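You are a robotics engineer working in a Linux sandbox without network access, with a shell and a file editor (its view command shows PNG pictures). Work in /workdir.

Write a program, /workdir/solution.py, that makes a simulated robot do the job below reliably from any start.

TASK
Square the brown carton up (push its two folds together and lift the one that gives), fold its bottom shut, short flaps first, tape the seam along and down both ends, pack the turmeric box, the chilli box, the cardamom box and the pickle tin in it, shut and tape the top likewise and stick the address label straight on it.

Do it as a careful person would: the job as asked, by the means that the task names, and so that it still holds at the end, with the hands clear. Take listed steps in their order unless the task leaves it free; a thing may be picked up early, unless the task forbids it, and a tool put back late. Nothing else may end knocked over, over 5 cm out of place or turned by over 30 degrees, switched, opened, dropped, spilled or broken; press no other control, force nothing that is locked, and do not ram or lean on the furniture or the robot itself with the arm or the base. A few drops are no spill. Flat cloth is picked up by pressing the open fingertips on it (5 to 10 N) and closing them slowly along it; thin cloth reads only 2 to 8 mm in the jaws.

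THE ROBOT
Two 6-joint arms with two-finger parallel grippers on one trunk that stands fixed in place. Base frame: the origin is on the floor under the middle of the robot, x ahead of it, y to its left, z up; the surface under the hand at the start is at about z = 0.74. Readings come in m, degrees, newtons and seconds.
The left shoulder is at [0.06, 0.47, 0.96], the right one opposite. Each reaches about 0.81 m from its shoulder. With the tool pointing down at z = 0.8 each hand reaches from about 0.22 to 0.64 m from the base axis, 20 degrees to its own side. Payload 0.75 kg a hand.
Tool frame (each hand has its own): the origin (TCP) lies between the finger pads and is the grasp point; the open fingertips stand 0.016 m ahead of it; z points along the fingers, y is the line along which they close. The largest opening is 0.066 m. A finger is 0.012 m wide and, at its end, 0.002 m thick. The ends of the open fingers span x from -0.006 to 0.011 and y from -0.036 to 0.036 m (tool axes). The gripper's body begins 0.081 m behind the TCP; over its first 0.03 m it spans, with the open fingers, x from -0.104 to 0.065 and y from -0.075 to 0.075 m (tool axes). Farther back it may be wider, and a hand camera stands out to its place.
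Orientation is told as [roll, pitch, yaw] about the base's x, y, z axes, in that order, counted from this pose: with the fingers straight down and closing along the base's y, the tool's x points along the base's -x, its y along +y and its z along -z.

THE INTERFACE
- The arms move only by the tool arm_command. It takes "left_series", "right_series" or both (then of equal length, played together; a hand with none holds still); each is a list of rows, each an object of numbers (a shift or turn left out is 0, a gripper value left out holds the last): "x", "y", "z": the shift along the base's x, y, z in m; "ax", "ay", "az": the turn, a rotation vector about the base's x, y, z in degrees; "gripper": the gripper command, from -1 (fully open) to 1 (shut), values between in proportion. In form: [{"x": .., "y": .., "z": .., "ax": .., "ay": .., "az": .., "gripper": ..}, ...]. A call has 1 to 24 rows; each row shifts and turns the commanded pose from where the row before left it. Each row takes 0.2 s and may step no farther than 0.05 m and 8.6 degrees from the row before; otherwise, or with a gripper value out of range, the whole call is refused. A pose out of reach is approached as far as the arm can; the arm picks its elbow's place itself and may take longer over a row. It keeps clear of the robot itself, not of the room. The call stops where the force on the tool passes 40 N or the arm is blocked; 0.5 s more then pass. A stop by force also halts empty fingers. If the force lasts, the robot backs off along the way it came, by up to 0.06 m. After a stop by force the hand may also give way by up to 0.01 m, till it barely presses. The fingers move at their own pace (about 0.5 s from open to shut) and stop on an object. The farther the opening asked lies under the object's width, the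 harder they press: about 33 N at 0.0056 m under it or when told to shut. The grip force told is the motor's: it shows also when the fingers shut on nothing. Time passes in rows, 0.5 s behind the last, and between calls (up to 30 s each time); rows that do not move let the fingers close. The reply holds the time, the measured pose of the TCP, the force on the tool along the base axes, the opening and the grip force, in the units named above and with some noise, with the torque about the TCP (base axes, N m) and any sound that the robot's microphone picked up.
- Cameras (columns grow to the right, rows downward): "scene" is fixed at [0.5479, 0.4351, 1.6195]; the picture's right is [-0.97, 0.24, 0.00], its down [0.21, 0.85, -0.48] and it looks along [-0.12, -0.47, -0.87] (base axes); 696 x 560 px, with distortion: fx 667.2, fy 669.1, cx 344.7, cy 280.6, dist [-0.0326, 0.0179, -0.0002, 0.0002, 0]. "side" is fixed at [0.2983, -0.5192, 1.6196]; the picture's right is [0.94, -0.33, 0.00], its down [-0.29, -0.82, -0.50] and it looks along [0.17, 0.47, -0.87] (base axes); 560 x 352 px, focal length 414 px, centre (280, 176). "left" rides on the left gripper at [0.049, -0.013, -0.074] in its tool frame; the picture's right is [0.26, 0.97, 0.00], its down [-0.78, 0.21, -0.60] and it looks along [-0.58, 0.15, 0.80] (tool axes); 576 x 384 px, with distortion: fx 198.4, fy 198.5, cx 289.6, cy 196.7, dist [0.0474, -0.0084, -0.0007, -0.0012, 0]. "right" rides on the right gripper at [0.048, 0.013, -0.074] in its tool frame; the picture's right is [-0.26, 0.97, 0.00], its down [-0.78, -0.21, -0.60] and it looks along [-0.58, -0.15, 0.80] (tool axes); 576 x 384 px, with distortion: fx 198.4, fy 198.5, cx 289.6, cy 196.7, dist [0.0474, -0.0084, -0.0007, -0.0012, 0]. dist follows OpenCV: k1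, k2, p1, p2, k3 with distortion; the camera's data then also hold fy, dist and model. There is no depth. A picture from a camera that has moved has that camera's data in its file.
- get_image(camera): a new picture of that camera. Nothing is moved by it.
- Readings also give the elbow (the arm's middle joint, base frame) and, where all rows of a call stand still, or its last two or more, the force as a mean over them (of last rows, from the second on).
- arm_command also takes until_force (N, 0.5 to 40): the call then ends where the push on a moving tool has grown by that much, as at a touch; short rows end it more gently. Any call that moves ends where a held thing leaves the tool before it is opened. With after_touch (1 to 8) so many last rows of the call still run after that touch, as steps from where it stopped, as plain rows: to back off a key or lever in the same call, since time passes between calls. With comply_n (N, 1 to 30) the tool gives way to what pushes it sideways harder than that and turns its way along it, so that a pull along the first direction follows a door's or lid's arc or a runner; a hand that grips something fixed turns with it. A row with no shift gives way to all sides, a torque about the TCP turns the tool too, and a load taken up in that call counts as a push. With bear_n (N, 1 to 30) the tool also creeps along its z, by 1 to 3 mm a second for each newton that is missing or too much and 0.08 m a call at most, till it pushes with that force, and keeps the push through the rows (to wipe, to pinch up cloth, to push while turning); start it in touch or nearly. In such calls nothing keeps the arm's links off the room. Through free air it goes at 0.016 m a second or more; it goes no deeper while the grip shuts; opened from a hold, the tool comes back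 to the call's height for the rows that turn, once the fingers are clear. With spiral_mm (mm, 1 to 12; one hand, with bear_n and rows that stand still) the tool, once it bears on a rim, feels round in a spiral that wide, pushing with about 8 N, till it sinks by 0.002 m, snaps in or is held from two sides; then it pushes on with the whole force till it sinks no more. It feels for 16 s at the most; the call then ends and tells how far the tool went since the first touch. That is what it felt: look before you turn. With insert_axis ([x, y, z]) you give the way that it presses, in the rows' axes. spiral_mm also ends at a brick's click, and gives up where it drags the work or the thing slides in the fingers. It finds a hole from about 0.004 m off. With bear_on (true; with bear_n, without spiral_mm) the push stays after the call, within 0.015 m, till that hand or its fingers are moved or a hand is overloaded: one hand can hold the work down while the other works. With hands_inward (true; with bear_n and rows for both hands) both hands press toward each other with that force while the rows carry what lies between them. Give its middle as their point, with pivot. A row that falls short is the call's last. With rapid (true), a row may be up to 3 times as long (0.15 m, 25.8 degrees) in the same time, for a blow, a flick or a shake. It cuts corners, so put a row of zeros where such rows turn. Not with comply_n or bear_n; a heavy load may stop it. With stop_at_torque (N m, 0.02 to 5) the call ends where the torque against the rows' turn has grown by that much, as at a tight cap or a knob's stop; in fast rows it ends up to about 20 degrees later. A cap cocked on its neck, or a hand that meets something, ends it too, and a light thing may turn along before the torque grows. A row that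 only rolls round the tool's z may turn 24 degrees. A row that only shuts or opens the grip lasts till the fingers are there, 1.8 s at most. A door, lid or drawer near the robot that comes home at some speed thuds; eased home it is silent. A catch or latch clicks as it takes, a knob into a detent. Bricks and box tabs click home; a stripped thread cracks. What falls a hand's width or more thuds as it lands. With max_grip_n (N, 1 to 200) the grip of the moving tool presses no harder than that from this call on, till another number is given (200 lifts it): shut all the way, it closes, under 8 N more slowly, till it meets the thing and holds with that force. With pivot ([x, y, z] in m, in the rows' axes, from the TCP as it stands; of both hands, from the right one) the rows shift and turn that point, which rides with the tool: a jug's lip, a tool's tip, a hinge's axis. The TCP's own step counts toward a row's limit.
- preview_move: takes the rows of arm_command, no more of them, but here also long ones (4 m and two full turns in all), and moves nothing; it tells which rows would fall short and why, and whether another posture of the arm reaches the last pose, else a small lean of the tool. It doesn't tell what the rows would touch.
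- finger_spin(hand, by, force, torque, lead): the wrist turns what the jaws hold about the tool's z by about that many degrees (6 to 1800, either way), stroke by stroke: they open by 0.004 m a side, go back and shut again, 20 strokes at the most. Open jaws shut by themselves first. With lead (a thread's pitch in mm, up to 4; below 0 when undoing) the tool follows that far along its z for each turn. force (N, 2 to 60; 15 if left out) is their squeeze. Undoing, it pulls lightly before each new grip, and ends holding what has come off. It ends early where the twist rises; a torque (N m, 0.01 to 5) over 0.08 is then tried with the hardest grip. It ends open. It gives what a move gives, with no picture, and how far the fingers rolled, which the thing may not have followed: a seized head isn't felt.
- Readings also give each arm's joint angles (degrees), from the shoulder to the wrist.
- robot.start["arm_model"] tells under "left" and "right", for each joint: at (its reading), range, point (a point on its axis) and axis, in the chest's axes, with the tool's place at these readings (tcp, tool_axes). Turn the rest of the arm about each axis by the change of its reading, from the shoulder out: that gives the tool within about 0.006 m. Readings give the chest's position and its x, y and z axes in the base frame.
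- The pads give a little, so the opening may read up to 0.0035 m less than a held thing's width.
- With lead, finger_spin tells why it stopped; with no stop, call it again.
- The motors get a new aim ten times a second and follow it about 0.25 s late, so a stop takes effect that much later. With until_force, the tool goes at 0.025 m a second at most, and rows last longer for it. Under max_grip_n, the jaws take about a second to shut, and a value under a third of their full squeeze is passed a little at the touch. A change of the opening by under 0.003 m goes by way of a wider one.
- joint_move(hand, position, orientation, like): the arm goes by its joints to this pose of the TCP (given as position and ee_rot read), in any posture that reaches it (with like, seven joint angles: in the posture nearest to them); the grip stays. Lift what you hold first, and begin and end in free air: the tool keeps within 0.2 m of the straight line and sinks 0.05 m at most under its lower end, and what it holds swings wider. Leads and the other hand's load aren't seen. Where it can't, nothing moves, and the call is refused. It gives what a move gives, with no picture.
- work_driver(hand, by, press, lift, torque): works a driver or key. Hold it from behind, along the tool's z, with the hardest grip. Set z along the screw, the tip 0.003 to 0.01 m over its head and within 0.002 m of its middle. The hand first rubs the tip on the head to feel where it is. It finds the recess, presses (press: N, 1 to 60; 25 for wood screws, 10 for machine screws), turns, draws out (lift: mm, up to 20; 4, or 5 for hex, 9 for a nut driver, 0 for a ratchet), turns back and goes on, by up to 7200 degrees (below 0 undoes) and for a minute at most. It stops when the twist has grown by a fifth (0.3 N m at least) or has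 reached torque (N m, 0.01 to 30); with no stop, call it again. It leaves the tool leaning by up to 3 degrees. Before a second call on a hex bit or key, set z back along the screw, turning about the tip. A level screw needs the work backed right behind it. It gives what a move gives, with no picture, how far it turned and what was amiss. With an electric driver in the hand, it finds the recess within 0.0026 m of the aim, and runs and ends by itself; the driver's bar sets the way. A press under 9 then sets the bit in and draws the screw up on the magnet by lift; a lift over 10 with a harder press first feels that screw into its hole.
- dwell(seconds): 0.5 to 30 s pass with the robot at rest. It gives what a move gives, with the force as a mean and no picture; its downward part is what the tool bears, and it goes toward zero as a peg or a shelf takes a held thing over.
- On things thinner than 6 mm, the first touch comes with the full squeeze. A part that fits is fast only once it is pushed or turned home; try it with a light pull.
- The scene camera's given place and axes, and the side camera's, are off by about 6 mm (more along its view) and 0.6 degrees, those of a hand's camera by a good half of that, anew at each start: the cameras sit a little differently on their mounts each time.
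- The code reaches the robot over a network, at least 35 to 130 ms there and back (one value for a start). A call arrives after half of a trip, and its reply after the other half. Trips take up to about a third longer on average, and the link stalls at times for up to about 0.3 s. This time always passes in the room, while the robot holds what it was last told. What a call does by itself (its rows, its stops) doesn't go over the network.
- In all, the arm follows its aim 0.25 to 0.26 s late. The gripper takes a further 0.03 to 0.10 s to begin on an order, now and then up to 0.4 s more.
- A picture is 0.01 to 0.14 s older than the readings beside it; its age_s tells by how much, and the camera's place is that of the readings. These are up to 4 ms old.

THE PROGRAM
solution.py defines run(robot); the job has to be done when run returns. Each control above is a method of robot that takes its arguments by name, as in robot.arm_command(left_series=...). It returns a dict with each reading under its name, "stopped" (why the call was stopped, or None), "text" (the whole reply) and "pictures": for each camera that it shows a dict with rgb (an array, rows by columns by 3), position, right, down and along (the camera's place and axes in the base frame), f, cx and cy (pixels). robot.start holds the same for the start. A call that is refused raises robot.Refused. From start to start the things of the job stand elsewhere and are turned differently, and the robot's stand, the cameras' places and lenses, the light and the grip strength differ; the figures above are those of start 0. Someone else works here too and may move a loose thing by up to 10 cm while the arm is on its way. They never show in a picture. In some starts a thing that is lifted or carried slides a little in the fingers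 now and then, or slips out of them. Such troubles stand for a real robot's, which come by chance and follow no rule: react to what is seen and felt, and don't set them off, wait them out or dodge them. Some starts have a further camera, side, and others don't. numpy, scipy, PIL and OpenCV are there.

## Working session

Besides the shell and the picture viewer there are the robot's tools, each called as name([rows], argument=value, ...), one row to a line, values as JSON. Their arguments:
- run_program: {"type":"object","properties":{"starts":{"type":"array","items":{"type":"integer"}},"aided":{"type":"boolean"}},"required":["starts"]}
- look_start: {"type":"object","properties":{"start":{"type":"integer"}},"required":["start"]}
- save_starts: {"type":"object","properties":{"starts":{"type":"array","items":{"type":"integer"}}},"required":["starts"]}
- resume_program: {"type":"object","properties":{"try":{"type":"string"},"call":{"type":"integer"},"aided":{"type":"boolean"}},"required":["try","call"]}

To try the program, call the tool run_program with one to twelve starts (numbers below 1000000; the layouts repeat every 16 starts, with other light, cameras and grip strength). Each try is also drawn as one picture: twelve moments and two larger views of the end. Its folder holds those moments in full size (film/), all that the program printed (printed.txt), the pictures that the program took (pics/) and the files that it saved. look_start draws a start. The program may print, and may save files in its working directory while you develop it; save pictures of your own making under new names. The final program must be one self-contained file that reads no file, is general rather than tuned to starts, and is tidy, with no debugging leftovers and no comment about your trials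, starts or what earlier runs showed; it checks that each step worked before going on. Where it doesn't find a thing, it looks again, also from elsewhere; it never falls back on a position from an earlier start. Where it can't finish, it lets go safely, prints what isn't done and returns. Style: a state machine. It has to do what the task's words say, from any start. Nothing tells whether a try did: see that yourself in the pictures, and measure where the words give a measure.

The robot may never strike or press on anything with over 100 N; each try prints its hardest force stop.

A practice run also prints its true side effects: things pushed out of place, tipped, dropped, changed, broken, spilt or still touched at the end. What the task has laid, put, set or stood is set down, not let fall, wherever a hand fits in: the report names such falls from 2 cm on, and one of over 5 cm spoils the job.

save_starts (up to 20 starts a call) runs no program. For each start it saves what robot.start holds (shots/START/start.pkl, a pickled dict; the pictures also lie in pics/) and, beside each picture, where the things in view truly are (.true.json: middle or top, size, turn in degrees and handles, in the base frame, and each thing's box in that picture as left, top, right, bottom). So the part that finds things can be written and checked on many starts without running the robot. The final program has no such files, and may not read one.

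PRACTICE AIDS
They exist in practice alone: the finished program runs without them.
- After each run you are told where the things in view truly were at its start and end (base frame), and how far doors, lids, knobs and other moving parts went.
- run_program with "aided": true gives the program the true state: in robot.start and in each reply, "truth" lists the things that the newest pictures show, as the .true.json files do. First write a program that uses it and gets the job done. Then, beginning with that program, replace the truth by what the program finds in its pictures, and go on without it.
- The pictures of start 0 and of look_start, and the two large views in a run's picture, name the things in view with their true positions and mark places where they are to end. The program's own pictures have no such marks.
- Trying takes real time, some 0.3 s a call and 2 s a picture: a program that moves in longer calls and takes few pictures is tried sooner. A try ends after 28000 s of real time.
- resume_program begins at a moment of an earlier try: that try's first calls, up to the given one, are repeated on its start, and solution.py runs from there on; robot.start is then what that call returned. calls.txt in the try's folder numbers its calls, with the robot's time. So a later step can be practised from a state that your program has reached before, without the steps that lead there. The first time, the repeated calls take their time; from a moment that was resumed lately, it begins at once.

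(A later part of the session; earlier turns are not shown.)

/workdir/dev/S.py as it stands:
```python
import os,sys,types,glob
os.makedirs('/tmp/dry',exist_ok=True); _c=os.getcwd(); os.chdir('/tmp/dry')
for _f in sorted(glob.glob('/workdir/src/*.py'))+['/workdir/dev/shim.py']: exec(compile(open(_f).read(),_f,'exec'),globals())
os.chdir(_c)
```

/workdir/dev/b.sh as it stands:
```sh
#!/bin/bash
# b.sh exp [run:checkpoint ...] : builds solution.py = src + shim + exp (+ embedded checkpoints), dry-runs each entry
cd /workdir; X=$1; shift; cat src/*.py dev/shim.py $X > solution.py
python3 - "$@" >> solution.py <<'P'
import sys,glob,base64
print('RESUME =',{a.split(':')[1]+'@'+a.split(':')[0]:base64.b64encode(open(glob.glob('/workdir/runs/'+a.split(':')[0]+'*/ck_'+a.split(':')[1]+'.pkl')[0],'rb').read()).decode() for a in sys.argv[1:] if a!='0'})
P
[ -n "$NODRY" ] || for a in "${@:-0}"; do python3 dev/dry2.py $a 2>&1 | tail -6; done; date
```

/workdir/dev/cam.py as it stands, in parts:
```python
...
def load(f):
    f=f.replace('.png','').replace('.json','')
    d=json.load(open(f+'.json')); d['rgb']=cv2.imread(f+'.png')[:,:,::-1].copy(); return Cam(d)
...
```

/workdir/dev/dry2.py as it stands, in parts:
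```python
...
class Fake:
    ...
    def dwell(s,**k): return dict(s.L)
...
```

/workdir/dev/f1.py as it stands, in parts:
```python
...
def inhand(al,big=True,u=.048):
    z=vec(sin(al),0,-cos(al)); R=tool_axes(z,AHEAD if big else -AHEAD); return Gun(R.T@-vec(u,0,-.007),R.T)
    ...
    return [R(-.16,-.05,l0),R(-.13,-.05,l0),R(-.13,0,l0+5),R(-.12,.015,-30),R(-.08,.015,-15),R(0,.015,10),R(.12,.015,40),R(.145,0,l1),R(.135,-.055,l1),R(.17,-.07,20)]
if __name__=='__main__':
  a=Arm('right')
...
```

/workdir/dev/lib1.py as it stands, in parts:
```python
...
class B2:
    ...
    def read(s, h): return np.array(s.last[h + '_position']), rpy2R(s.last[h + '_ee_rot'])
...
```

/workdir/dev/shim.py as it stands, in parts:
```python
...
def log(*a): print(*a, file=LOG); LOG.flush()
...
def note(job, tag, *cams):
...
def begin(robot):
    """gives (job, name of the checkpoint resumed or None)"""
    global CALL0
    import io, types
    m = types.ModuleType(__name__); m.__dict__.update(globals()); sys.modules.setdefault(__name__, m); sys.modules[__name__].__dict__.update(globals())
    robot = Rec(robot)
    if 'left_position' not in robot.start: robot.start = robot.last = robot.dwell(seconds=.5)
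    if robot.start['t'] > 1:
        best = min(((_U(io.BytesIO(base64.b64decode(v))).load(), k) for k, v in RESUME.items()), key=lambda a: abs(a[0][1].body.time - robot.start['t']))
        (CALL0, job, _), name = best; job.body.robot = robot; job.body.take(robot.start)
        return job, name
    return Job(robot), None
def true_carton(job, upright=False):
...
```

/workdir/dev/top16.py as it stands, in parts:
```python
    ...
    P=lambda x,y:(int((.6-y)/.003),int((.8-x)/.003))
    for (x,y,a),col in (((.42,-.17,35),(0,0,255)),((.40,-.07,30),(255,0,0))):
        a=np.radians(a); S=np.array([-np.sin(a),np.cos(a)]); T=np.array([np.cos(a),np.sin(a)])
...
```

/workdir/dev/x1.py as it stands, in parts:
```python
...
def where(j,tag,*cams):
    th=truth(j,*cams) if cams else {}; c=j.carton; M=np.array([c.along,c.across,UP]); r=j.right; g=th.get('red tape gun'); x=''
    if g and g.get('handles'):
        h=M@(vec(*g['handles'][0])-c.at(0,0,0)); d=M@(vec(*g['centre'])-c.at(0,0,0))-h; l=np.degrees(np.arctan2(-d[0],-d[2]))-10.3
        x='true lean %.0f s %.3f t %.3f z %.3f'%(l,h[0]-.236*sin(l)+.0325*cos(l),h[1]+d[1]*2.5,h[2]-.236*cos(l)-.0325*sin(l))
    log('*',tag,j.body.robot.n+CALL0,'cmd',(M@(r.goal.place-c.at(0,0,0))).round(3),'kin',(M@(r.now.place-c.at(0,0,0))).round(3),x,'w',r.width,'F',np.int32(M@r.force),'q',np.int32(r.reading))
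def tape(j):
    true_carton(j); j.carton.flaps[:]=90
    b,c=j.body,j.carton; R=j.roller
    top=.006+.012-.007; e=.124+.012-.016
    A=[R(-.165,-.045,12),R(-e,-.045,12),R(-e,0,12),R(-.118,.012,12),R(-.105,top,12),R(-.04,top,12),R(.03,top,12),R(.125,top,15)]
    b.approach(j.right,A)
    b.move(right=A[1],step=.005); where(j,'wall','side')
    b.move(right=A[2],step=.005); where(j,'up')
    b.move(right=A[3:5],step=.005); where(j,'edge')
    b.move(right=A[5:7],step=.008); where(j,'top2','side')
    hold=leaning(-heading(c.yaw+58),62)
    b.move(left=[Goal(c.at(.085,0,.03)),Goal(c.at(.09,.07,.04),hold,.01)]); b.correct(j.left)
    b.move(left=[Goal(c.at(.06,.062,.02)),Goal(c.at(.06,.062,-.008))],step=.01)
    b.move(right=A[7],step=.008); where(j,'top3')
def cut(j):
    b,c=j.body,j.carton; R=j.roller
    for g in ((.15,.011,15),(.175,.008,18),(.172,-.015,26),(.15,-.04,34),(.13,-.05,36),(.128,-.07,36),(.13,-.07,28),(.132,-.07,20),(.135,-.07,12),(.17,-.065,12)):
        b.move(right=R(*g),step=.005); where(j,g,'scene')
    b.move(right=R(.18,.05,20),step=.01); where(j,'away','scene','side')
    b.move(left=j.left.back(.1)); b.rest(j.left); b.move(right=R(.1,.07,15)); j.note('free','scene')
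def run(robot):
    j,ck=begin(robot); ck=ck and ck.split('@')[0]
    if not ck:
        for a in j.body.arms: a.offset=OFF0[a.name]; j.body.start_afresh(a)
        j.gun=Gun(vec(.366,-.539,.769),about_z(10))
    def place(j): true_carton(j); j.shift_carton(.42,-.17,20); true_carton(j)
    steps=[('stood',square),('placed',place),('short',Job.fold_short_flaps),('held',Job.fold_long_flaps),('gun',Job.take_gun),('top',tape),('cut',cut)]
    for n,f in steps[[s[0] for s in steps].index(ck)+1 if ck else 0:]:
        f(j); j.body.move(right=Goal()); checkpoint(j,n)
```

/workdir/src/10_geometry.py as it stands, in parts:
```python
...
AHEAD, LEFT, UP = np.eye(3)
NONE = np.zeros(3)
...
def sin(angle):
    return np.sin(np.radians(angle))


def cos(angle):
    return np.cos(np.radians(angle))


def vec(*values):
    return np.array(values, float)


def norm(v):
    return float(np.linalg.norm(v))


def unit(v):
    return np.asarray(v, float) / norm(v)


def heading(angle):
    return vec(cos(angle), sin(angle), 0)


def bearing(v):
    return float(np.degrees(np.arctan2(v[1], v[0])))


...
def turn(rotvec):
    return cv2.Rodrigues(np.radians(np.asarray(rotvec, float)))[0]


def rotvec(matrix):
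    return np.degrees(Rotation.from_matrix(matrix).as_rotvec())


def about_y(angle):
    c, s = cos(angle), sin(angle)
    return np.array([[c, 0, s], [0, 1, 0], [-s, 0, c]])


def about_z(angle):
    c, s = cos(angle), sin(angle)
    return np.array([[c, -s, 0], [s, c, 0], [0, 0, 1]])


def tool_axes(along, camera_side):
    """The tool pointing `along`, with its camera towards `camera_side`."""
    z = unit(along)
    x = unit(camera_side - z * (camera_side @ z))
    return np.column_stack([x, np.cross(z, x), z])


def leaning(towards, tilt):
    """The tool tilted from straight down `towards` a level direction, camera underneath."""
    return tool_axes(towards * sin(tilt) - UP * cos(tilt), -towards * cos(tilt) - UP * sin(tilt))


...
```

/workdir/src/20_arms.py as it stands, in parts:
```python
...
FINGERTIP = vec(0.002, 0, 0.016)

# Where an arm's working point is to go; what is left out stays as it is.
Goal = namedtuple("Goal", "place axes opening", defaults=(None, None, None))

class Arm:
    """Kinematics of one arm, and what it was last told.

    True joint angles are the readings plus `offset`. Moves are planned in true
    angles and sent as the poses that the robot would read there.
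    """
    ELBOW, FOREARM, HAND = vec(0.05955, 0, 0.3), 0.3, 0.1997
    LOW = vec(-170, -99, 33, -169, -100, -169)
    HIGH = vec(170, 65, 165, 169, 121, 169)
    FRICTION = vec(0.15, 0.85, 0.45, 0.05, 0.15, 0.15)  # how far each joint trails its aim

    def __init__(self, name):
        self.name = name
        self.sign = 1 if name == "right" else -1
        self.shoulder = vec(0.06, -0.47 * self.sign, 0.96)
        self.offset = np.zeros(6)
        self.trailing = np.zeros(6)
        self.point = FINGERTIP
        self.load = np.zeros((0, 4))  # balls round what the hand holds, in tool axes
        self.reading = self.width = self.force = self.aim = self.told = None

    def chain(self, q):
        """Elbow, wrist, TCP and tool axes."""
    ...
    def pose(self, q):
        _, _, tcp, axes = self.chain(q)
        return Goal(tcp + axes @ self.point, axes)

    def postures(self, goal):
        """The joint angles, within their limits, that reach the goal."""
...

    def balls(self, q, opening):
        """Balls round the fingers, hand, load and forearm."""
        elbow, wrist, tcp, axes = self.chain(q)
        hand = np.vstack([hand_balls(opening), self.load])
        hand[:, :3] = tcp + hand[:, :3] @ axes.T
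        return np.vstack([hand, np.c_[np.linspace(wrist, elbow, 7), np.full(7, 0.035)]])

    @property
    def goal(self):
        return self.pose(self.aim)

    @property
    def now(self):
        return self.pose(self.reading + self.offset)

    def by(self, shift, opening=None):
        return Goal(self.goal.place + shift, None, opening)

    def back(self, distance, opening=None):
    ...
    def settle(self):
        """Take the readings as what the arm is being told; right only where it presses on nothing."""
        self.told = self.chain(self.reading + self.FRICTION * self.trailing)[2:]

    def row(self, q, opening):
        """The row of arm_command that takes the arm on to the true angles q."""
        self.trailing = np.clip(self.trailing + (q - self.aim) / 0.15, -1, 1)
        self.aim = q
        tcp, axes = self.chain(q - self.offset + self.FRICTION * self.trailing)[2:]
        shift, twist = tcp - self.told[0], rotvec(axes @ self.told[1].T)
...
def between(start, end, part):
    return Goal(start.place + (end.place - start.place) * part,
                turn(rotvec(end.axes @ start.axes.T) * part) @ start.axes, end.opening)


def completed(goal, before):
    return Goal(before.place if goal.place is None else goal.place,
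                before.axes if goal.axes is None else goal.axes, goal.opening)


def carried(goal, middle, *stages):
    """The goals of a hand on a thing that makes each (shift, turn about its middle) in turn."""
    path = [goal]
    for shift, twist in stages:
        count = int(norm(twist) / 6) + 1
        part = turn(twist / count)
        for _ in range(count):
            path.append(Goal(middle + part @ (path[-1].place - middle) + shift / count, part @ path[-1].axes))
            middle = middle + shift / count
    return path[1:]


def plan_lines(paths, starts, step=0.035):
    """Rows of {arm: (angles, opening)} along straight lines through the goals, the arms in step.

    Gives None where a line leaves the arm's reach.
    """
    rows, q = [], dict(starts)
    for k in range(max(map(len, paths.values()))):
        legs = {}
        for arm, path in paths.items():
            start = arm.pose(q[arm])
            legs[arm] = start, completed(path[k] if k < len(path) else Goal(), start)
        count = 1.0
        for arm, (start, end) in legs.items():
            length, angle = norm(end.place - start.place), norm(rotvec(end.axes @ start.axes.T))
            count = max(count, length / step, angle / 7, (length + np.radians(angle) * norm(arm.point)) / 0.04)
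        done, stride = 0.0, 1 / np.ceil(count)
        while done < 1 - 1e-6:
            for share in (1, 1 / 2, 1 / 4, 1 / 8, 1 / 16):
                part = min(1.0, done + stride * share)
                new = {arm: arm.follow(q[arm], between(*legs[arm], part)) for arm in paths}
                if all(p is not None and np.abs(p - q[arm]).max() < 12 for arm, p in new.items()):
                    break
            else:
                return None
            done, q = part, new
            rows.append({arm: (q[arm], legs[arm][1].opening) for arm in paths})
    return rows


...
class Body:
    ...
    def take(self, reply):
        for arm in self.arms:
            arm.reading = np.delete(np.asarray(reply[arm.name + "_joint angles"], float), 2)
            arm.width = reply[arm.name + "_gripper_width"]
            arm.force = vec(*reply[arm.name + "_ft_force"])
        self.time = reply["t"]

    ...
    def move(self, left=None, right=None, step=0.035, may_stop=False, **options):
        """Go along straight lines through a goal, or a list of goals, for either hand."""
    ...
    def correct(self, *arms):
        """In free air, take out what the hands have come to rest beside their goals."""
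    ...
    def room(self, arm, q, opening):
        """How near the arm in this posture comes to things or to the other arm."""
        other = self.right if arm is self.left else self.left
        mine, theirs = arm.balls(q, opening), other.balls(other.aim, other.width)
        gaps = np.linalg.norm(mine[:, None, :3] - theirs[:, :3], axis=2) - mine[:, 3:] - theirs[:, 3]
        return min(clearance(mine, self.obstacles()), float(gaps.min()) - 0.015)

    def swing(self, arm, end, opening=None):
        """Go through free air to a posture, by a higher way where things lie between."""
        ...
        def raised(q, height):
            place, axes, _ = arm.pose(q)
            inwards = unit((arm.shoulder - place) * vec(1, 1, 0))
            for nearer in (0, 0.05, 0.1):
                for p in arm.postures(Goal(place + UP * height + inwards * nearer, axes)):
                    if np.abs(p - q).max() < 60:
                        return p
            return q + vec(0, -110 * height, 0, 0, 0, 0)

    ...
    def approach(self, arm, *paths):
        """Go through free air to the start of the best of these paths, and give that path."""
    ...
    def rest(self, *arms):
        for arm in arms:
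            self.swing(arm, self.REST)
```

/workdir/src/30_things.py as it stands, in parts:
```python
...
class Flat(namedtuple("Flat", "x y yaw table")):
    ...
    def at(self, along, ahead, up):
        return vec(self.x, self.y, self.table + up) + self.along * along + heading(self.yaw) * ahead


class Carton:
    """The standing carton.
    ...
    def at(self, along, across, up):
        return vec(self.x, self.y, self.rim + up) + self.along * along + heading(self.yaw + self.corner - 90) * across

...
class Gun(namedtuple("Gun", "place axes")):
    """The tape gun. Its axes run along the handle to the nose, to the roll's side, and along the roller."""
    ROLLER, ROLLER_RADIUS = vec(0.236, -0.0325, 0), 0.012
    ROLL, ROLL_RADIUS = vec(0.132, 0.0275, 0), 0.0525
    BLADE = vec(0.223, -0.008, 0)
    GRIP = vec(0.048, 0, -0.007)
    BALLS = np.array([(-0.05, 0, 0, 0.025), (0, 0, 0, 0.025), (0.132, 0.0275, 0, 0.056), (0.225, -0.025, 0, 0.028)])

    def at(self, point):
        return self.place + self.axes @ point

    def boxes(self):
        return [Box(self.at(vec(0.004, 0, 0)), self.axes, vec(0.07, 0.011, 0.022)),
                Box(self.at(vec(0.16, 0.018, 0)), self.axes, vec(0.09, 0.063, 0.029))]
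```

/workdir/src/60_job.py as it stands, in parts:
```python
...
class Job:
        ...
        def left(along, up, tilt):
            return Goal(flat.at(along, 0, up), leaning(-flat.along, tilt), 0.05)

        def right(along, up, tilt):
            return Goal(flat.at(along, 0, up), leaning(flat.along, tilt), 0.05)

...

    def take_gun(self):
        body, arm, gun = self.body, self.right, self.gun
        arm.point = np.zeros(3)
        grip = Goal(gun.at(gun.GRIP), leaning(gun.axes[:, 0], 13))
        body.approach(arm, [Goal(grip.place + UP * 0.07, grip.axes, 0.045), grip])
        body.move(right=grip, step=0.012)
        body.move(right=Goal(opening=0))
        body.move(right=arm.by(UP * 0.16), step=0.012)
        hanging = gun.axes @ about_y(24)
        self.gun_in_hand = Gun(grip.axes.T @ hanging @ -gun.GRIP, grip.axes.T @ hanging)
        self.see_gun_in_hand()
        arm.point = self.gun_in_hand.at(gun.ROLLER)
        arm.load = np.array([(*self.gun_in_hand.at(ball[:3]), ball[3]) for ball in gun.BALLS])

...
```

View /workdir/v/a.png

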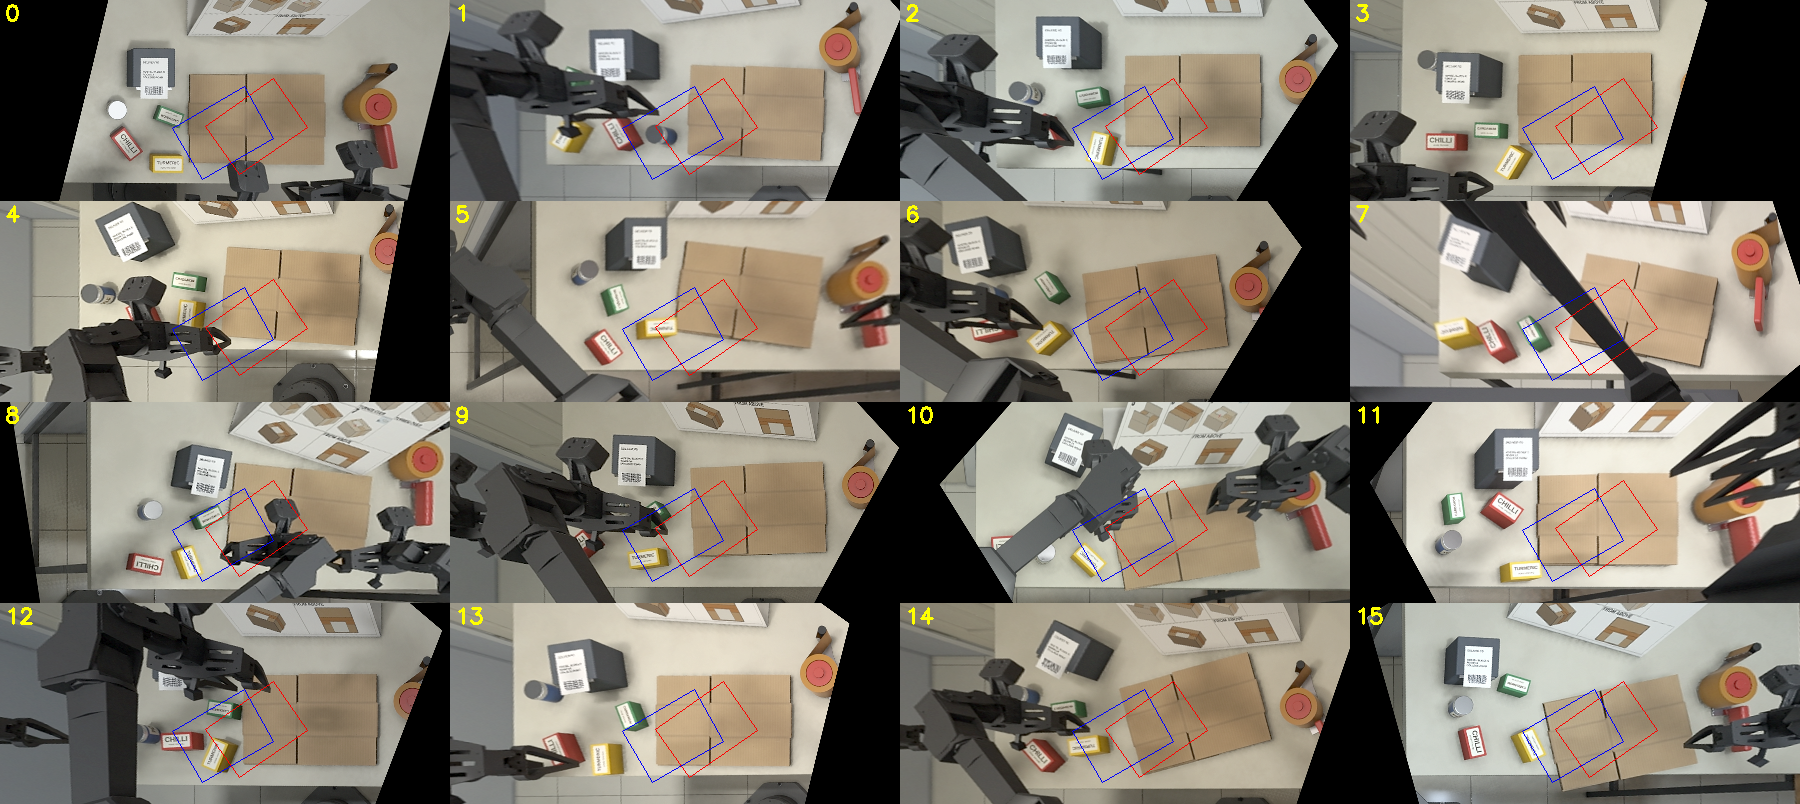

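```bash
cd /workdir
python3 - <<'E'
import re
s=open('src/20_arms.py').read()
s=s.replace('''# Where an arm's working point is to go; what is left out stays as it is.
Goal = namedtuple("Goal", "place axes opening", defaults=(None, None, None))''','''# Where an arm's working point is to go and the force it is to exert there; what is left out stays as it is.
Goal = namedtuple("Goal", "place axes opening push", defaults=(None, None, None, NONE))''')
s=s.replace('''  # how far each joint trails its aim
''','''  # how far each joint trails its aim
    STIFFNESS = np.radians(vec(43, 265, 227, 78, 37, 10.4))  # N m per degree
''')
s=s.replace('''in tool axes
        self.reading''','''in tool axes
        self.weight, self.push = 0.0, NONE
        self.reading''')
s=s.replace('''    @property
    def goal(self):
        return self.pose(self.aim)
''','''    def strain(self, q):
        """How far the joints yield to the push and to the load's weight."""
        def work(angles):
            _, _, tcp, axes = self.chain(angles)
            return (tcp + axes @ self.point) @ self.push + (tcp + axes @ self.point * 0.4)[2] * self.weight
        return np.degrees([work(q + d) - work(q - d) for d in np.eye(6) / 2]) / self.STIFFNESS

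    @property
    def goal(self):
        return self.pose(self.aim)._replace(push=self.push)
''')
s=s.replace('''        self.told = self.chain(self.reading + self.FRICTION * self.trailing)[2:]

    def row(self, q, opening):
        """The row of arm_command that takes the arm on to the true angles q."""
        self.trailing = np.clip(self.trailing + (q - self.aim) / 0.15, -1, 1)
        self.aim = q
        tcp, axes = self.chain(q - self.offset + self.FRICTION * self.trailing)[2:]''','''        self.push = NONE
        self.told = self.chain(self.reading + self.FRICTION * self.trailing + self.strain(self.reading))[2:]

    def row(self, q, opening, push=NONE):
        """The row of arm_command that takes the arm on to the true angles q."""
        before = self.aim + self.strain(self.aim)
        self.aim, self.push = q, push
        q = q + self.strain(q)
        self.trailing = np.clip(self.trailing + (q - before) / 0.15, -1, 1)
        tcp, axes = self.chain(q - self.offset + self.FRICTION * self.trailing)[2:]''')
s=s.replace('''@ start.axes, end.opening)''','''@ start.axes, end.opening,
                start.push + (end.push - start.push) * part)''')
s=s.replace('''    return Goal(before.place if goal.place is None else goal.place,
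                before.axes if goal.axes is None else goal.axes, goal.opening)''','''    if goal.place is None:
        goal = goal._replace(place=before.place, push=before.push)
    return goal._replace(axes=before.axes) if goal.axes is None else goal''')
s=s.replace('''            path.append(Goal(middle + part @ (path[-1].place - middle) + shift / count, part @ path[-1].axes))''','''            place, axes, _, push = path[-1]
            path.append(Goal(middle + part @ (place - middle) + shift / count, part @ axes, None, part @ push))''')
s=s.replace('''    rows, q = [], dict(starts)
''','''    rows, q, pushes = [], dict(starts), {arm: arm.push for arm in paths}
''')
s=s.replace('''            start = arm.pose(q[arm])
            legs[arm] = start, completed(path[k] if k < len(path) else Goal(), start)
''','''            start = arm.pose(q[arm])._replace(push=pushes[arm])
            legs[arm] = start, completed(path[k] if k < len(path) else Goal(), start)
            pushes[arm] = legs[arm][1].push
''')
s=s.replace('''            count = max(count, length / step, angle / 7, (length + np.radians(angle) * norm(arm.point)) / 0.04)''','''            count = max(count, length / step, angle / 7, (length + np.radians(angle) * norm(arm.point)) / 0.04,
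                        norm(end.push - start.push) / 3)''')
s=s.replace('''            rows.append({arm: (q[arm], legs[arm][1].opening) for arm in paths})''','''            rows.append({arm: (q[arm], *between(*legs[arm], part)[2:]) for arm in paths})''')
s=s.replace("place, axes, _ = arm.pose(q)","place, axes = arm.pose(q)[:2]")
open('src/20_arms.py','w').write(s)

s=open('src/60_job.py').read()
i=s.index('    def take_gun(self):')
s=s[:i]+'''    def gun_grips(self):
        """Ways down to the gun's handle, the hand camera towards the nose."""
        gun = self.gun
        for aside in (0, 4, 8, 12, -4, -8, -12):
            nose = about_z(aside) @ gun.axes[:, 0]
            grip = Goal(gun.at(gun.GRIP), tool_axes(nose * sin(10) - UP * cos(10), nose))
            yield [Goal(grip.place + UP * 0.16, grip.axes), grip]

    def take_gun(self):
        body, arm, gun = self.body, self.right, self.gun
        arm.point = NONE
        body.move(right=Goal(opening=0.05))
        above, grip = body.approach(arm, *self.gun_grips())
        body.move(right=Goal(grip.place + UP * 0.06))
        body.correct(arm)
        body.move(right=grip, step=0.012)
        body.move(right=Goal(opening=0))
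        arm.weight = gun.WEIGHT
        body.move(right=above, step=0.012)
        self.gun_way = arm.aim, grip
        hanging = about_z(bearing(grip.axes[:, 0])) @ about_y(28)
        self.gun_in_hand = Gun(grip.axes.T @ hanging @ -gun.GRIP, grip.axes.T @ hanging)
        self.see_gun_in_hand()
        arm.point = self.gun_in_hand.at(gun.ROLLER)
        arm.load = np.array([(*self.gun_in_hand.at(ball[:3]), ball[3]) for ball in gun.BALLS])
        body.swing(arm, self.GUN_HANGING)

    GUN_HANGING = vec(-5, -15, 105, -45, 55, 35)

    def put_gun_back(self):
        body, arm = self.body, self.right
        above, grip = self.gun_way
        body.swing(arm, self.GUN_HANGING)
        body.swing(arm, above)
        arm.point = NONE
        body.correct(arm)
        body.move(right=Goal(grip.place + UP * 0.01), step=0.01)
        arm.weight = 0.0
        body.move(right=grip, step=0.004)
        body.move(right=Goal(opening=0.05))
        body.move(right=arm.by(UP * 0.1), step=0.02)
        arm.point, arm.load = FINGERTIP, arm.load[:0]

    def roller(self, along, up, lean, push_along=0.0, push_up=0.0):
        """The roller's axis over the seam, with the handle leaning towards the left end."""
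        c = self.carton
        nose = -UP * cos(lean) - c.along * sin(lean)
        axes = np.column_stack([nose, np.cross(-c.across, nose), -c.across])
        return Goal(c.at(along, 0, up), axes @ self.gun_in_hand.axes.T, None, c.along * push_along + UP * push_up)

    def turn_over(self, x, y, yaw):
        """Take the carton by its ends, roll it over in the air and stand it on its bottom at the given place."""
        body, c = self.body, self.carton
        new = Carton(x, y, yaw, self.table, upright=True)
        high = vec((c.x + x) / 2, (c.y + y) / 2, self.table + 0.21)
        half = c.LENGTH / 2 + 0.002

        def path(arm, side, spin):
            def goal(middle, along, tilt, roll, gap=0.0):
                inwards = arm.sign * along
                return Goal(middle - inwards * (half + gap), leaning(inwards, tilt) @ about_z(side + roll), 0.06,
                            NONE if gap else inwards * 6)
            first, last, along = c.at(0, 0, -0.06), new.at(0, 0, 0.06 - c.DEPTH), unit(c.along + new.along)
            return ([goal(first, c.along, 60, 0, 0.03), goal(first, c.along, 60, 0), goal(first + UP * 0.03, c.along, 65, 0)]
                    + [goal(high, along, 90, spin * roll) for roll in (0, 90, 180)]
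                    + [goal(last + UP * 0.05, new.along, 55, 180), goal(last, new.along, 50, 180),
                       goal(last, new.along, 50, 180, 0.02)])
        paths = {arm.name: body.approach(arm, *[path(arm, 180, arm.sign * spin) for spin in (self.SPIN,)])
                 for arm in body.arms}
        body.move(**{name: p[1] for name, p in paths.items()}, step=0.006)
        self.note("pinched", "side")
        body.move(**{name: p[2:5] for name, p in paths.items()}, step=0.012)
        self.note("half", "side")
        body.move(**{name: p[5:-2] for name, p in paths.items()}, step=0.012)
        self.note("over", "side")
        body.move(**{name: p[-2:] for name, p in paths.items()}, step=0.006)
        self.carton = new
        body.move(**{arm.name: arm.back(0.04) for arm in body.arms})

    SPIN = 1

'''
open('src/60_job.py','w').write(s)
s=open('src/30_things.py').read()
s=s.replace("    GRIP = vec(0.048, 0, -0.007)\n","    GRIP, WEIGHT = vec(0.048, 0, -0.007), 4.0\n")
open('src/30_things.py','w').write(s)
s=open('dev/shim.py').read()
s=s.replace("job.body.take(robot.start)\n","job.body.take(robot.start)\n        for a in job.body.arms: a.__dict__ = dict(Arm(a.name).__dict__, **a.__dict__)\n")
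open('dev/shim.py','w').write(s)
s=open('dev/x1.py').read()
i=s.index('def tape(j):'); k=s.index('def run(robot):')
s=s[:i]+'''def tape(j):
    true_carton(j,j.carton.upright); j.carton.flaps[:]=90
    b,c=j.body,j.carton; R=j.roller
    A=[R(-.165,-.055,-50),R(-.136,-.055,-50,5,0),R(-.136,0,-45,5,2),R(-.133,.012,-35,5,-1),R(-.12,.018,-25,3,-5),R(-.08,.018,-15,3,-5),R(-.01,.018,-5,3,-5)]
    B=[R(.09,.018,10,3,-5),R(.12,.018,25,3,-5),R(.135,.012,45,0,-4),R(.136,0,50,-4,-3),R(.136,-.055,50,-4,-3)]
    b.approach(j.right,A+B)
    b.move(right=A[1],step=.005); where(j,'wall','side')
    b.move(right=A[2],step=.005); where(j,'up')
    b.move(right=A[3:5],step=.004); where(j,'edge','side')
    b.move(right=A[5:7],step=.008); where(j,'top2','side')
    hold=leaning(-heading(c.yaw+50),62)
    b.move(left=[Goal(c.at(.085,0,.03)),Goal(c.at(.09,.07,.04),hold,.01)]); b.correct(j.left); j.note('released','scene')
    b.move(left=[Goal(c.at(.06,.062,.02)),Goal(c.at(.06,.062,.011),push=-12*UP)],step=.01)
    b.move(right=B[0],step=.008); where(j,'top3','scene'); j.B=B
def cut(j):
    b,c=j.body,j.carton; R=j.roller
    for g in j.B[1:]+[R(.14,-.058,38),R(.15,-.062,26),R(.16,-.066,14),R(.17,-.07,14),R(.19,-.07,14)]:
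        b.move(right=g,step=.005); where(j,'','scene')
        o=b.obstacles; b.obstacles=list; log('   room',b.room(j.right,j.right.aim,.02)); b.obstacles=o
    b.move(right=R(.19,.05,20),step=.01); where(j,'away','scene')
    b.move(left=j.left.back(.1)); b.rest(j.left)
def back(j):
    j.put_gun_back(); j.body.rest(j.right); j.note('free','scene','side')
def flip(j):
    true_carton(j); j.carton.flaps[:]=90; j.turn_over(.44,-.22,5); j.note('flipped','scene','side')
'''+s[k:].replace("-.17,20)","-.17,35)").replace("('cut',cut)]","('cut',cut),('back',back),('flip',flip)]")
open('dev/x1.py','w').write(s)
E
dev/b.sh dev/x1.py 034:stood; cat dev/dl.sh; grep -v sound /tmp/dry/log.txt | cut -c1-150 | tail -70
```

```text
              ~~~~~~~~~~~~~^^^^^^^^^^^^^^^^^^^^^^^^^^^^^^^^^^^^^^^^
                                   + [grip(arm, side, a) for a in range(0, 73, 6)] for side in (-1, 1)])[1:]
                                   ^^^^^^^^^^^^^^^^^^^^^^^^^^^^^^^^^^^^^^^^^^^^^^^^^^^^^^^^^^^^^^^^^^^^^
  File "/workdir/solution.py", line 428, in approach
    raise Trouble("the %s arm does not reach" % arm.name)
solution.Trouble: the right arm does not reach
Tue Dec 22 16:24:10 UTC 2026
#!/bin/bash
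grep -v "^==" /tmp/dry/log.txt | sed 's/| carton.*//; s/ e \[.*F \[[^]]*\]//; s/ w [0-9.]*$//; s/call.*//' | tr -s ' ' | tr -d '\n' | sed 's/\*/\n/g' | tail -${1:-40}; echo
* see call 29 t 57.9  | carton [0.446, -0.085, 0.742] y-90.0 t0
   l [0.369 0.012 0.891] e [7 0 4] [3 0 2] F [ 5 -4 -5] q [ 35  41 105 119  73 -57] w 0.0501
   r [ 0.507 -0.312  0.883] e [ 4  0 -4] [-1  1  0] F [-9  1  4] q [ -5  49  87  77  99 -44] w 0.0501
  jm [ 14  14   0  84 -55 -11  41] [ 14  14   0  84 -55 -11  41] 2.0
* see call 43 t 87.5  | carton [0.446, -0.085, 0.742] y-90.0 t0
   l [ 0.333 -0.048  0.891] e [-2  0 -1] [-1  0  0] F [ 5 -4 -5] q [ 64  33 113  16 -44  -4] w 0.06
   r [ 0.504 -0.293  0.891] e [-1 -1 -1] [0 0 0] F [-9  1  4] q [   2   53   56   49  110 -121] w 0.06
== checkpoint placed call 45 t 88.5
  jm [ 41   2   0 109  13   9  -5] [ 41   2   0 109  13   9  -5] 2.0
* short call 55 t 109.1 
   l [ 0.381 -0.112  0.88 ] e [  0   3 -25] [2 1 0] F [ 5 -4 -5] q [61 43 62 -6 40 15] w 0.06
   r [ 0.456 -0.226  0.903] e [-3 -1 -2] [0 0 0] F [-9  1  4] q [  13   37   75   41   93 -118] w 0.06
* pinch call 65 t 126.7 
   l [ 0.4   -0.069  0.872] e [ -1   4 -26] [2 1 0] F [ 5 -4 -5] q [57 38 73 -2 33  9] w 0.025
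   r [ 0.499 -0.26   0.893] e [-2  0  0] [0 0 0] F [-9  1  4] q [25 20 92  0 54 -9] w 0.0
== checkpoint short call 68 t 130.3
```

```bash
cd /workdir && cat > dev/f2.py <<'E'
exec(open('/workdir/dev/f1.py').read().split("if __name__")[0])
def rep(a,Ps):
    out=[]
    for P in Ps:
      for q in a.postures(P[0]):
        rows=plan_lines({a:P},{a:q})
        if rows:
            Q=np.array([r[a][0] for r in rows]); out.append((min(abs(Q[:,4]).min(),18),-abs(Q[:,[3,5]]).max(),'q3>%3d q5 %3d..%3d w<%3d q2<%2d'%(Q[:,2].min(),abs(Q[:,4]).min(),abs(Q[:,4]).max(),abs(Q[:,[3,5]]).max(),Q[:,1].max())))
    return max(out)[2] if out else '   none'+' '*23
if __name__=='__main__':
  for x,y,psi in ((.42,-.17,20),(.42,-.17,28),(.42,-.19,28),(.44,-.17,28),(.40,-.19,28),(.42,-.17,35)):
    for up in (False,True):
        c=Carton(x,y,psi,.74,up); s=''
        for n,tl in (('right',0),('right',-15),('left',0)):
            a=Arm(n)
            def grip(side,angle,out=.06):
                spoke=UP*cos(angle)+a.sign*c.across*sin(angle)
                return Goal(c.at(-a.sign*.088,-a.sign*c.WIDTH/2,c.STEP)+spoke*out,tool_axes(a.sign*c.along*cos(tl)-spoke*sin(tl),side*spoke))
            s+=' | '+rep(a,[[grip(sd,0,.12)]+[grip(sd,k) for k in range(0,73,6)] for sd in (1,-1)])
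        a=Arm('right'); g=inhand(37); a.point=g.at(Gun.ROLLER); s+=' | '+rep(a,[path(c,g,-50,50)])
        print(x,y,psi,int(up),s)
E
python3 dev/f2.py
```

```text
0.42 -0.17 20 0  | q3> 99 q5 103..107 w<113 q2<37 | q3>112 q5  97..115 w<106 q2<33 | q3> 87 q5  37.. 48 w< 53 q2<38 |    none                       
0.42 -0.17 20 1  | q3> 96 q5 100..103 w<104 q2<49 | q3>108 q5  96..113 w< 96 q2<47 | q3> 88 q5  45.. 56 w< 58 q2<50 |    none                       
0.42 -0.17 28 0  | q3> 87 q5 109..114 w<118 q2<42 | q3>102 q5 102..120 w<111 q2<38 | q3> 94 q5  33.. 47 w< 66 q2<36 | q3> 44 q5  32.. 87 w< 78 q2<43
0.42 -0.17 28 1  | q3> 84 q5 106..109 w<110 q2<54 | q3> 98 q5 100..118 w<102 q2<51 | q3> 96 q5  44.. 56 w< 67 q2<48 | q3> 56 q5  16.. 81 w< 84 q2<47
0.42 -0.19 28 0  | q3> 88 q5 111..116 w<117 q2<42 |    none                        | q3> 90 q5  31.. 44 w< 67 q2<38 | q3> 55 q5  33.. 85 w< 77 q2<37
0.42 -0.19 28 1  | q3> 85 q5 108..111 w<109 q2<54 | q3> 98 q5 102..120 w<102 q2<51 | q3> 92 q5  42.. 53 w< 68 q2<50 | q3> 65 q5  16.. 80 w< 82 q2<43
0.44 -0.17 28 0  | q3> 81 q5 110..114 w<121 q2<45 |    none                        | q3> 90 q5  32.. 45 w< 63 q2<38 | q3> 43 q5  33.. 85 w< 77 q2<44
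0.44 -0.17 28 1  | q3> 78 q5 108..110 w<113 q2<56 | q3> 92 q5 101..119 w<106 q2<53 | q3> 92 q5  43.. 54 w< 66 q2<50 | q3> 55 q5  17.. 80 w< 83 q2<48
0.4 -0.19 28 0  | q3> 93 q5 110..115 w<114 q2<39 |    none                        | q3> 94 q5  32.. 45 w< 69 q2<37 | q3> 56 q5  33.. 86 w< 77 q2<37
0.4 -0.19 28 1  | q3> 90 q5 106..110 w<105 q2<51 | q3>103 q5 101..119 w< 99 q2<49 | q3> 95 q5  43.. 55 w< 70 q2<49 | q3> 66 q5  16.. 81 w< 83 q2<43
0.42 -0.17 35 0  | q3> 76 q5 115..119 w<122 q2<48 |    none                        | q3> 99 q5  32.. 47 w< 77 q2<36 | q3> 64 q5  33.. 79 w< 74 q2<34
0.42 -0.17 35 1  | q3> 73 q5 112..115 w<115 q2<58 |    none                        | q3> 98 q5  44.. 56 w< 75 q2<48 | q3> 73 q5  17.. 75 w< 78 q2<43
```

```bash
cd /workdir && sed -i 's/shift_carton(.42,-.17,35)/shift_carton(.42,-.19,27)/' dev/x1.py && dev/b.sh dev/x1.py 034:stood; grep -v sound /tmp/dry/log.txt | cut -c1-150 | tail -40
```

```text
  File "/workdir/solution.py", line 728, in turn_over
    paths = {arm.name: body.approach(arm, *[path(arm, 180, arm.sign * spin) for spin in (self.SPIN,)])
                       ~~~~~~~~~~~~~^^^^^^^^^^^^^^^^^^^^^^^^^^^^^^^^^^^^^^^^^^^^^^^^^^^^^^^^^^^^^^^^^^
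  File "/workdir/solution.py", line 428, in approach
    raise Trouble("the %s arm does not reach" % arm.name)
solution.Trouble: the left arm does not reach
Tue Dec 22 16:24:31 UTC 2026
== checkpoint gun call 114 t 211.3
* see call 115 t 211.3  | carton [0.446, -0.085, 0.742] y-90.0 t0
   l [ 0.382 -0.119  0.892] e [ -1  -1 -19] [1 1 0] F [ 5 -4 -5] q [59 43 62  4 36 -1] w 0.066
   r [ 0.417 -0.644  0.962] e [1 0 0] [0 0 0] F [-9  1  4] q [ -3 -14 104 -48  57  38] w 0.0
* wall 121 cmd [-0.136  0.    -0.055] kin [-0.1   -0.004 -0.045]  w 0.0 F [ 5 -7  4] q [-14  24  98  72  71 -55]
* up 122 cmd [-0.136  0.     0.   ] kin [-0.098 -0.001  0.019]  w 0.0 F [ 5 -7  4] q [-13  15  94  67  71 -44]
* edge 124 cmd [-0.12   0.     0.018] kin [-0.102 -0.006  0.008]  w 0.0 F [ 5 -7  4] q [ -2   0 100  50  55 -41]
* top2 126 cmd [-0.01   0.     0.018] kin [ 0.01  -0.002  0.013]  w 0.0 F [ 5 -7  4] q [ 33 -11 104  -2  36  11]
* released call 130 t 235.1  | carton [0.446, -0.085, 0.742] y-90.0 t0
   l [ 0.444 -0.08   0.95 ] e [  2  -1 -13] [1 1 0] F [ 5 -4 -5] q [ 39  50  49  65  64 -83] w 0.01
   r [ 0.414 -0.182  0.936] e [-10  17  -5] [1 1 1] F [-9  1  4] q [ 33 -11 104  -2  36  11] w 0.0
* top3 133 cmd [ 0.09  -0.     0.018] kin [ 0.117 -0.004  0.003]  w 0.0 F [ 5 -7  4] q [ 63   1  91 -45  53  51]
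== checkpoint top call 134 t 241.9
*  136 cmd [ 0.12  -0.     0.018] kin [ 0.149 -0.005 -0.001]  w 0.0 F [ 5 -7  4] q [ 75  15  76 -56  70  52]
   room 0.0077112187718639015
*  138 cmd [0.135 0.    0.012] kin [ 0.137 -0.001 -0.004]  w 0.0 F [ 5 -7  4] q [ 82  34  56 -67  86  41]
   room 0.021407956518786533
*  140 cmd [ 0.136 -0.     0.   ] kin [ 0.104  0.003 -0.007]  w 0.0 F [ 5 -7  4] q [ 81  39  53 -70  90  37]
   room 0.021598039302109143
*  142 cmd [ 0.136  0.    -0.055] kin [ 0.101  0.001 -0.066]  w 0.0 F [ 5 -7  4] q [ 81  41  61 -71  86  45]
   room 0.011330356486179055
*  144 cmd [ 0.14   0.    -0.058] kin [ 0.134  0.001 -0.056]  w 0.0 F [ 5 -7  4] q [ 80  29  72 -66  77  54]
   room 0.008538685164178508
*  146 cmd [ 0.15  -0.    -0.062] kin [ 0.145  0.002 -0.061]  w 0.0 F [ 5 -7  4] q [ 76  20  81 -62  67  61]
   room 0.006118973974027015
*  148 cmd [ 0.16   0.    -0.066] kin [ 0.157  0.002 -0.066]  w 0.0 F [ 5 -7  4] q [ 72  12  91 -58  56  67]
   room 0.002139517529762675
*  150 cmd [ 0.17  0.   -0.07] kin [ 0.17   0.003 -0.079]  w 0.0 F [ 5 -7  4] q [ 73  15  88 -58  57  67]
   room 0.0054478899370773055
*  152 cmd [ 0.19 -0.   -0.07] kin [ 0.19   0.002 -0.079]  w 0.0 F [ 5 -7  4] q [ 75  18  84 -58  59  67]
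   room 0.010314178701310947
* away 154 cmd [ 0.19 -0.    0.05] kin [0.189 0.002 0.041]  w 0.0 F [ 5 -7  4] q [ 77  22  56 -53  79  44]
== checkpoint cut call 157 t 267.5
* free call 168 t 292.9  | carton [0.446, -0.085, 0.742] y-90.0 t0
   l [0.32  0.446 1.149] e [-3 -1 -6] [0 0 1] F [ 5 -4 -5] q [  3 -35 105   1  82   3] w 0.01
   r [ 0.316 -0.447  1.15 ] e [-7  0 -5] [ 0 -3  0] F [-9  1  4] q [  7 -38 108  -5  79   5] w 0.05
== checkpoint back call 169 t 293.9
* see call 170 t 293.9  | carton [0.446, -0.085, 0.742] y-90.0 t0
   l [0.32  0.446 1.149] e [-3 -1 -6] [0 0 1] F [ 5 -4 -5] q [  3 -35 105   1  82   3] w 0.01
   r [ 0.324 -0.447  1.155] e [0 0 0] [0 0 0] F [-9  1  4] q [  6 -34 104  -3  82   3] w 0.05
```

```bash
cd /workdir && cat > dev/x4.py <<'E'
def run(robot):
    j,ck=begin(robot); b=j.body; a=j.right; D=[]
    def rec():
        o=b.robot.dwell(seconds=.5); b.take(o)
        g=Goal(a.told[0]+a.told[1]@a.point,a.told[1]); q=min(a.postures(g),key=lambda p:abs(p-a.reading).sum())
        D.append((q,a.reading.copy(),o['right_ft_force'],o['right_torque']))
    b.move(right=Goal(vec(.36,-.42,.80),leaning(LEFT,0),0)); b.correct(a); rec()
    b.move(right=Goal(vec(.44,-.30,.80),leaning(LEFT,35),.06)); rec()
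    b.move(right=Goal(vec(.44,-.30,.735)),step=.01); rec()
    R=a.goal.axes
    for d,r in (((0,.012,0),(0,0,0)),((0,-.012,0),(0,0,0)),((.006,0,0),(0,0,0)),((-.006,0,0),(0,0,0)),((0,0,0),(0,0,5)),((0,0,0),(0,0,-5)),((0,0,0),(0,5,0)),((0,0,0),(0,-5,0)),((0,0,-.008),(0,0,0)),((0,0,.01),(0,0,0)),((0,0,.05),(0,0,0))):
        b.move(right=Goal(vec(.44,-.30,.735)+d,turn(r)@R),step=.01); rec()
    pickle.dump(D,open('D.pkl','wb'))
E
dev/b.sh dev/x4.py
```

```text
dry ok, t 23.0
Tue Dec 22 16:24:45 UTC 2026
```

run_program(starts=[0], aided=true)

```text
start 0: the program crashed; ended at 10 s after 6 calls; force stops 1, the hardest at 40 N; side effects: pa carton back is still touched; picture: runs/038_start0/film.png
truly, at the start (base frame, m): brown carton middle [0.446, -0.085, 0.742], turned -90.0 degrees; turmeric box middle [0.313, 0.108, 0.757], turned -90.0 degrees; brown carton inside top [0.401, -0.085, 0.828], turned -90.0 degrees; chilli box middle [0.371, 0.229, 0.757], turned -142.0 degrees; cardamom box middle [0.453, 0.101, 0.755], turned 70.0 degrees; pickle tin middle [0.473, 0.26, 0.761], turned 174.0 degrees; address label middle [0.566, 0.165, 0.815], turned -90.0 degrees; brown carton left bottom flap middle [0.356, -0.05, 0.749], turned to 0.0 degrees (shut 90.0, open 0.0); brown carton front bottom flap middle [0.352, -0.085, 0.742], turned to 0.0 degrees (shut 90.0, open 0.0); brown carton left wall middle [0.446, -0.05, 0.749], turned to 2.0 degrees (shut 90.0, open 0.0); brown carton back bottom flap middle [0.352, -0.255, 0.752], turned to 0.0 degrees (shut 90.0, open 0.0); brown carton back wall middle [0.446, -0.255, 0.752], turned to 178.0 degrees (shut 90.0, open 0.0); brown carton left top flap middle [0.536, -0.05, 0.749],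 turned to 0.0 degrees (shut 90.0, open 0.0); brown carton front top flap middle [0.54, -0.085, 0.742], turned to 0.0 degrees (shut 90.0, open 0.0); brown carton back top flap middle [0.54, -0.255, 0.752], turned to 0.0 degrees (shut 90.0, open 0.0); label feeder middle [0.592, 0.165, 0.777], turned -90.0 degrees
truly, at the end (base frame, m): brown carton middle [0.451, -0.082, 0.746], turned -90.0 degrees; turmeric box middle [0.313, 0.108, 0.757], turned -90.0 degrees; brown carton inside top [0.406, -0.085, 0.833], turned -90.0 degrees; chilli box middle [0.371, 0.229, 0.757], turned -142.0 degrees; cardamom box middle [0.453, 0.101, 0.755], turned 70.0 degrees; pickle tin middle [0.473, 0.26, 0.761], turned 174.0 degrees; address label middle [0.566, 0.165, 0.815], turned -90.0 degrees; brown carton right wall middle [0.451, -0.287, 0.742], turned to 2.0 degrees (shut 90.0, open 0.0); brown carton back wall middle [0.451, -0.252, 0.75], turned to 178.0 degrees (shut 90.0, open 0.0); brown carton right top flap middle [0.541, -0.287, 0.742], turned to -0.0 degrees (shut 90.0, open 0.0); brown carton back bottom flap middle [0.357, -0.252, 0.75], turned to 0.0 degrees (shut 90.0, open 0.0); brown carton back top flap middle [0.545, -0.252, 0.75], turned to 0.0 degrees (shut 90.0, open 0.0); red tape gun middle [0.455, -0.506, 0.769], turned 10.0 degrees; brown carton front bottom flap middle [0.357, -0.082, 0.746], turned to 0.0 degrees (shut 90.0, open 0.0); brown carton front top flap middle [0.545, -0.082, 0.746], turned to 0.0 degrees (shut 90.0, open 0.0); brown carton left wall middle [0.451, -0.047, 0.754], turned to 2.0 degrees (shut 90.0, open 0.0)
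truly, parts that move: brown carton left bottom flap turns from 90 (shut) to 0 (open) degrees: 0 at the start, 0 to 0 on the way, 0 at the end; brown carton front bottom flap turns from 90 (shut) to 0 (open) degrees: 0 at the start, 0 to 0 on the way, 0 at the end; brown carton left wall turns from 90 (shut) to 0 (open) degrees: 2 at the start, 2 to 2 on the way, 2 at the end; brown carton back bottom flap turns from 90 (shut) to 0 (open) degrees: 0 at the start, 0 to 0 on the way, 0 at the end; brown carton back wall turns from 90 (shut) to 0 (open) degrees: 178 at the start, 178 to 178 on the way, 178 at the end; brown carton left top flap turns from 90 (shut) to 0 (open) degrees: 0 at the start, 0 to 0 on the way, 0 at the end; brown carton front top flap turns from 90 (shut) to 0 (open) degrees: 0 at the start, 0 to 0 on the way, 0 at the end; brown carton back top flap turns from 90 (shut) to 0 (open) degrees: 0 at the start, 0 to 0 on the way, 0 at the end
Traceback (most recent call last):
  File "solution.py", line 823, in run
    b.move(right=Goal(vec(.44,-.30,.735)),step=.01); rec()
    ~~~~~~^^^^^^^^^^^^^^^^^^^^^^^^^^^^^^^^^^^^^^^^^
  File "solution.py", line 338, in move
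    raise Trouble("a move was stopped")
<run_path>.Trouble: a move was stopped
```

```bash
cd /workdir && cat > dev/f3.py <<'E'
exec(open('/workdir/dev/S.py').read())
D=pickle.load(open(sorted(glob.glob('runs/*/D.pkl'))[-1],'rb')); a=Arm('right'); X=[];Y=[]
for qc,q,F,T in D:
    tau=[]
    for d in np.eye(6)/2:
        A,B=a.chain(q+d),a.chain(q-d); tau.append(np.degrees((A[2]-B[2])@F)+rotvec(A[3]@B[3].T)@T)
    X.append(qc-q); Y.append(tau); print((qc-q).round(2),np.round(tau,2))
X=np.radians(X);Y=-np.array(Y)
for k in range(6): p=np.polyfit(X[:,k],Y[:,k],1); print(k,p,np.std(np.polyval(p,X[:,k])-Y[:,k]))
E
python3 dev/f3.py
```

```text
Traceback (most recent call last):
  File "/workdir/dev/f3.py", line 2, in <module>
    D=pickle.load(open(sorted(glob.glob('runs/*/D.pkl'))[-1],'rb')); a=Arm('right'); X=[];Y=[]
                       ~~~~~~~~~~~~~~~~~~~~~~~~~~~~~~~~~^^^^
IndexError: list index out of range
```

```bash
cd /workdir && sed -i 's/\.735/.745/g; s/a=j.right; D=\[\]/a=j.right; D=[]; a.offset=OFF0["right"]; b.start_afresh(a)/; s/(0,0,-.008)/(0,0,-.004)/; s/^        D.append(\(.*\))$/        D.append(\1); pickle.dump(D,open("D.pkl","wb"))/' dev/x4.py && dev/b.sh dev/x4.py
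```

```text
dry ok, t 23.0
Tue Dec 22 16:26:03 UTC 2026
```

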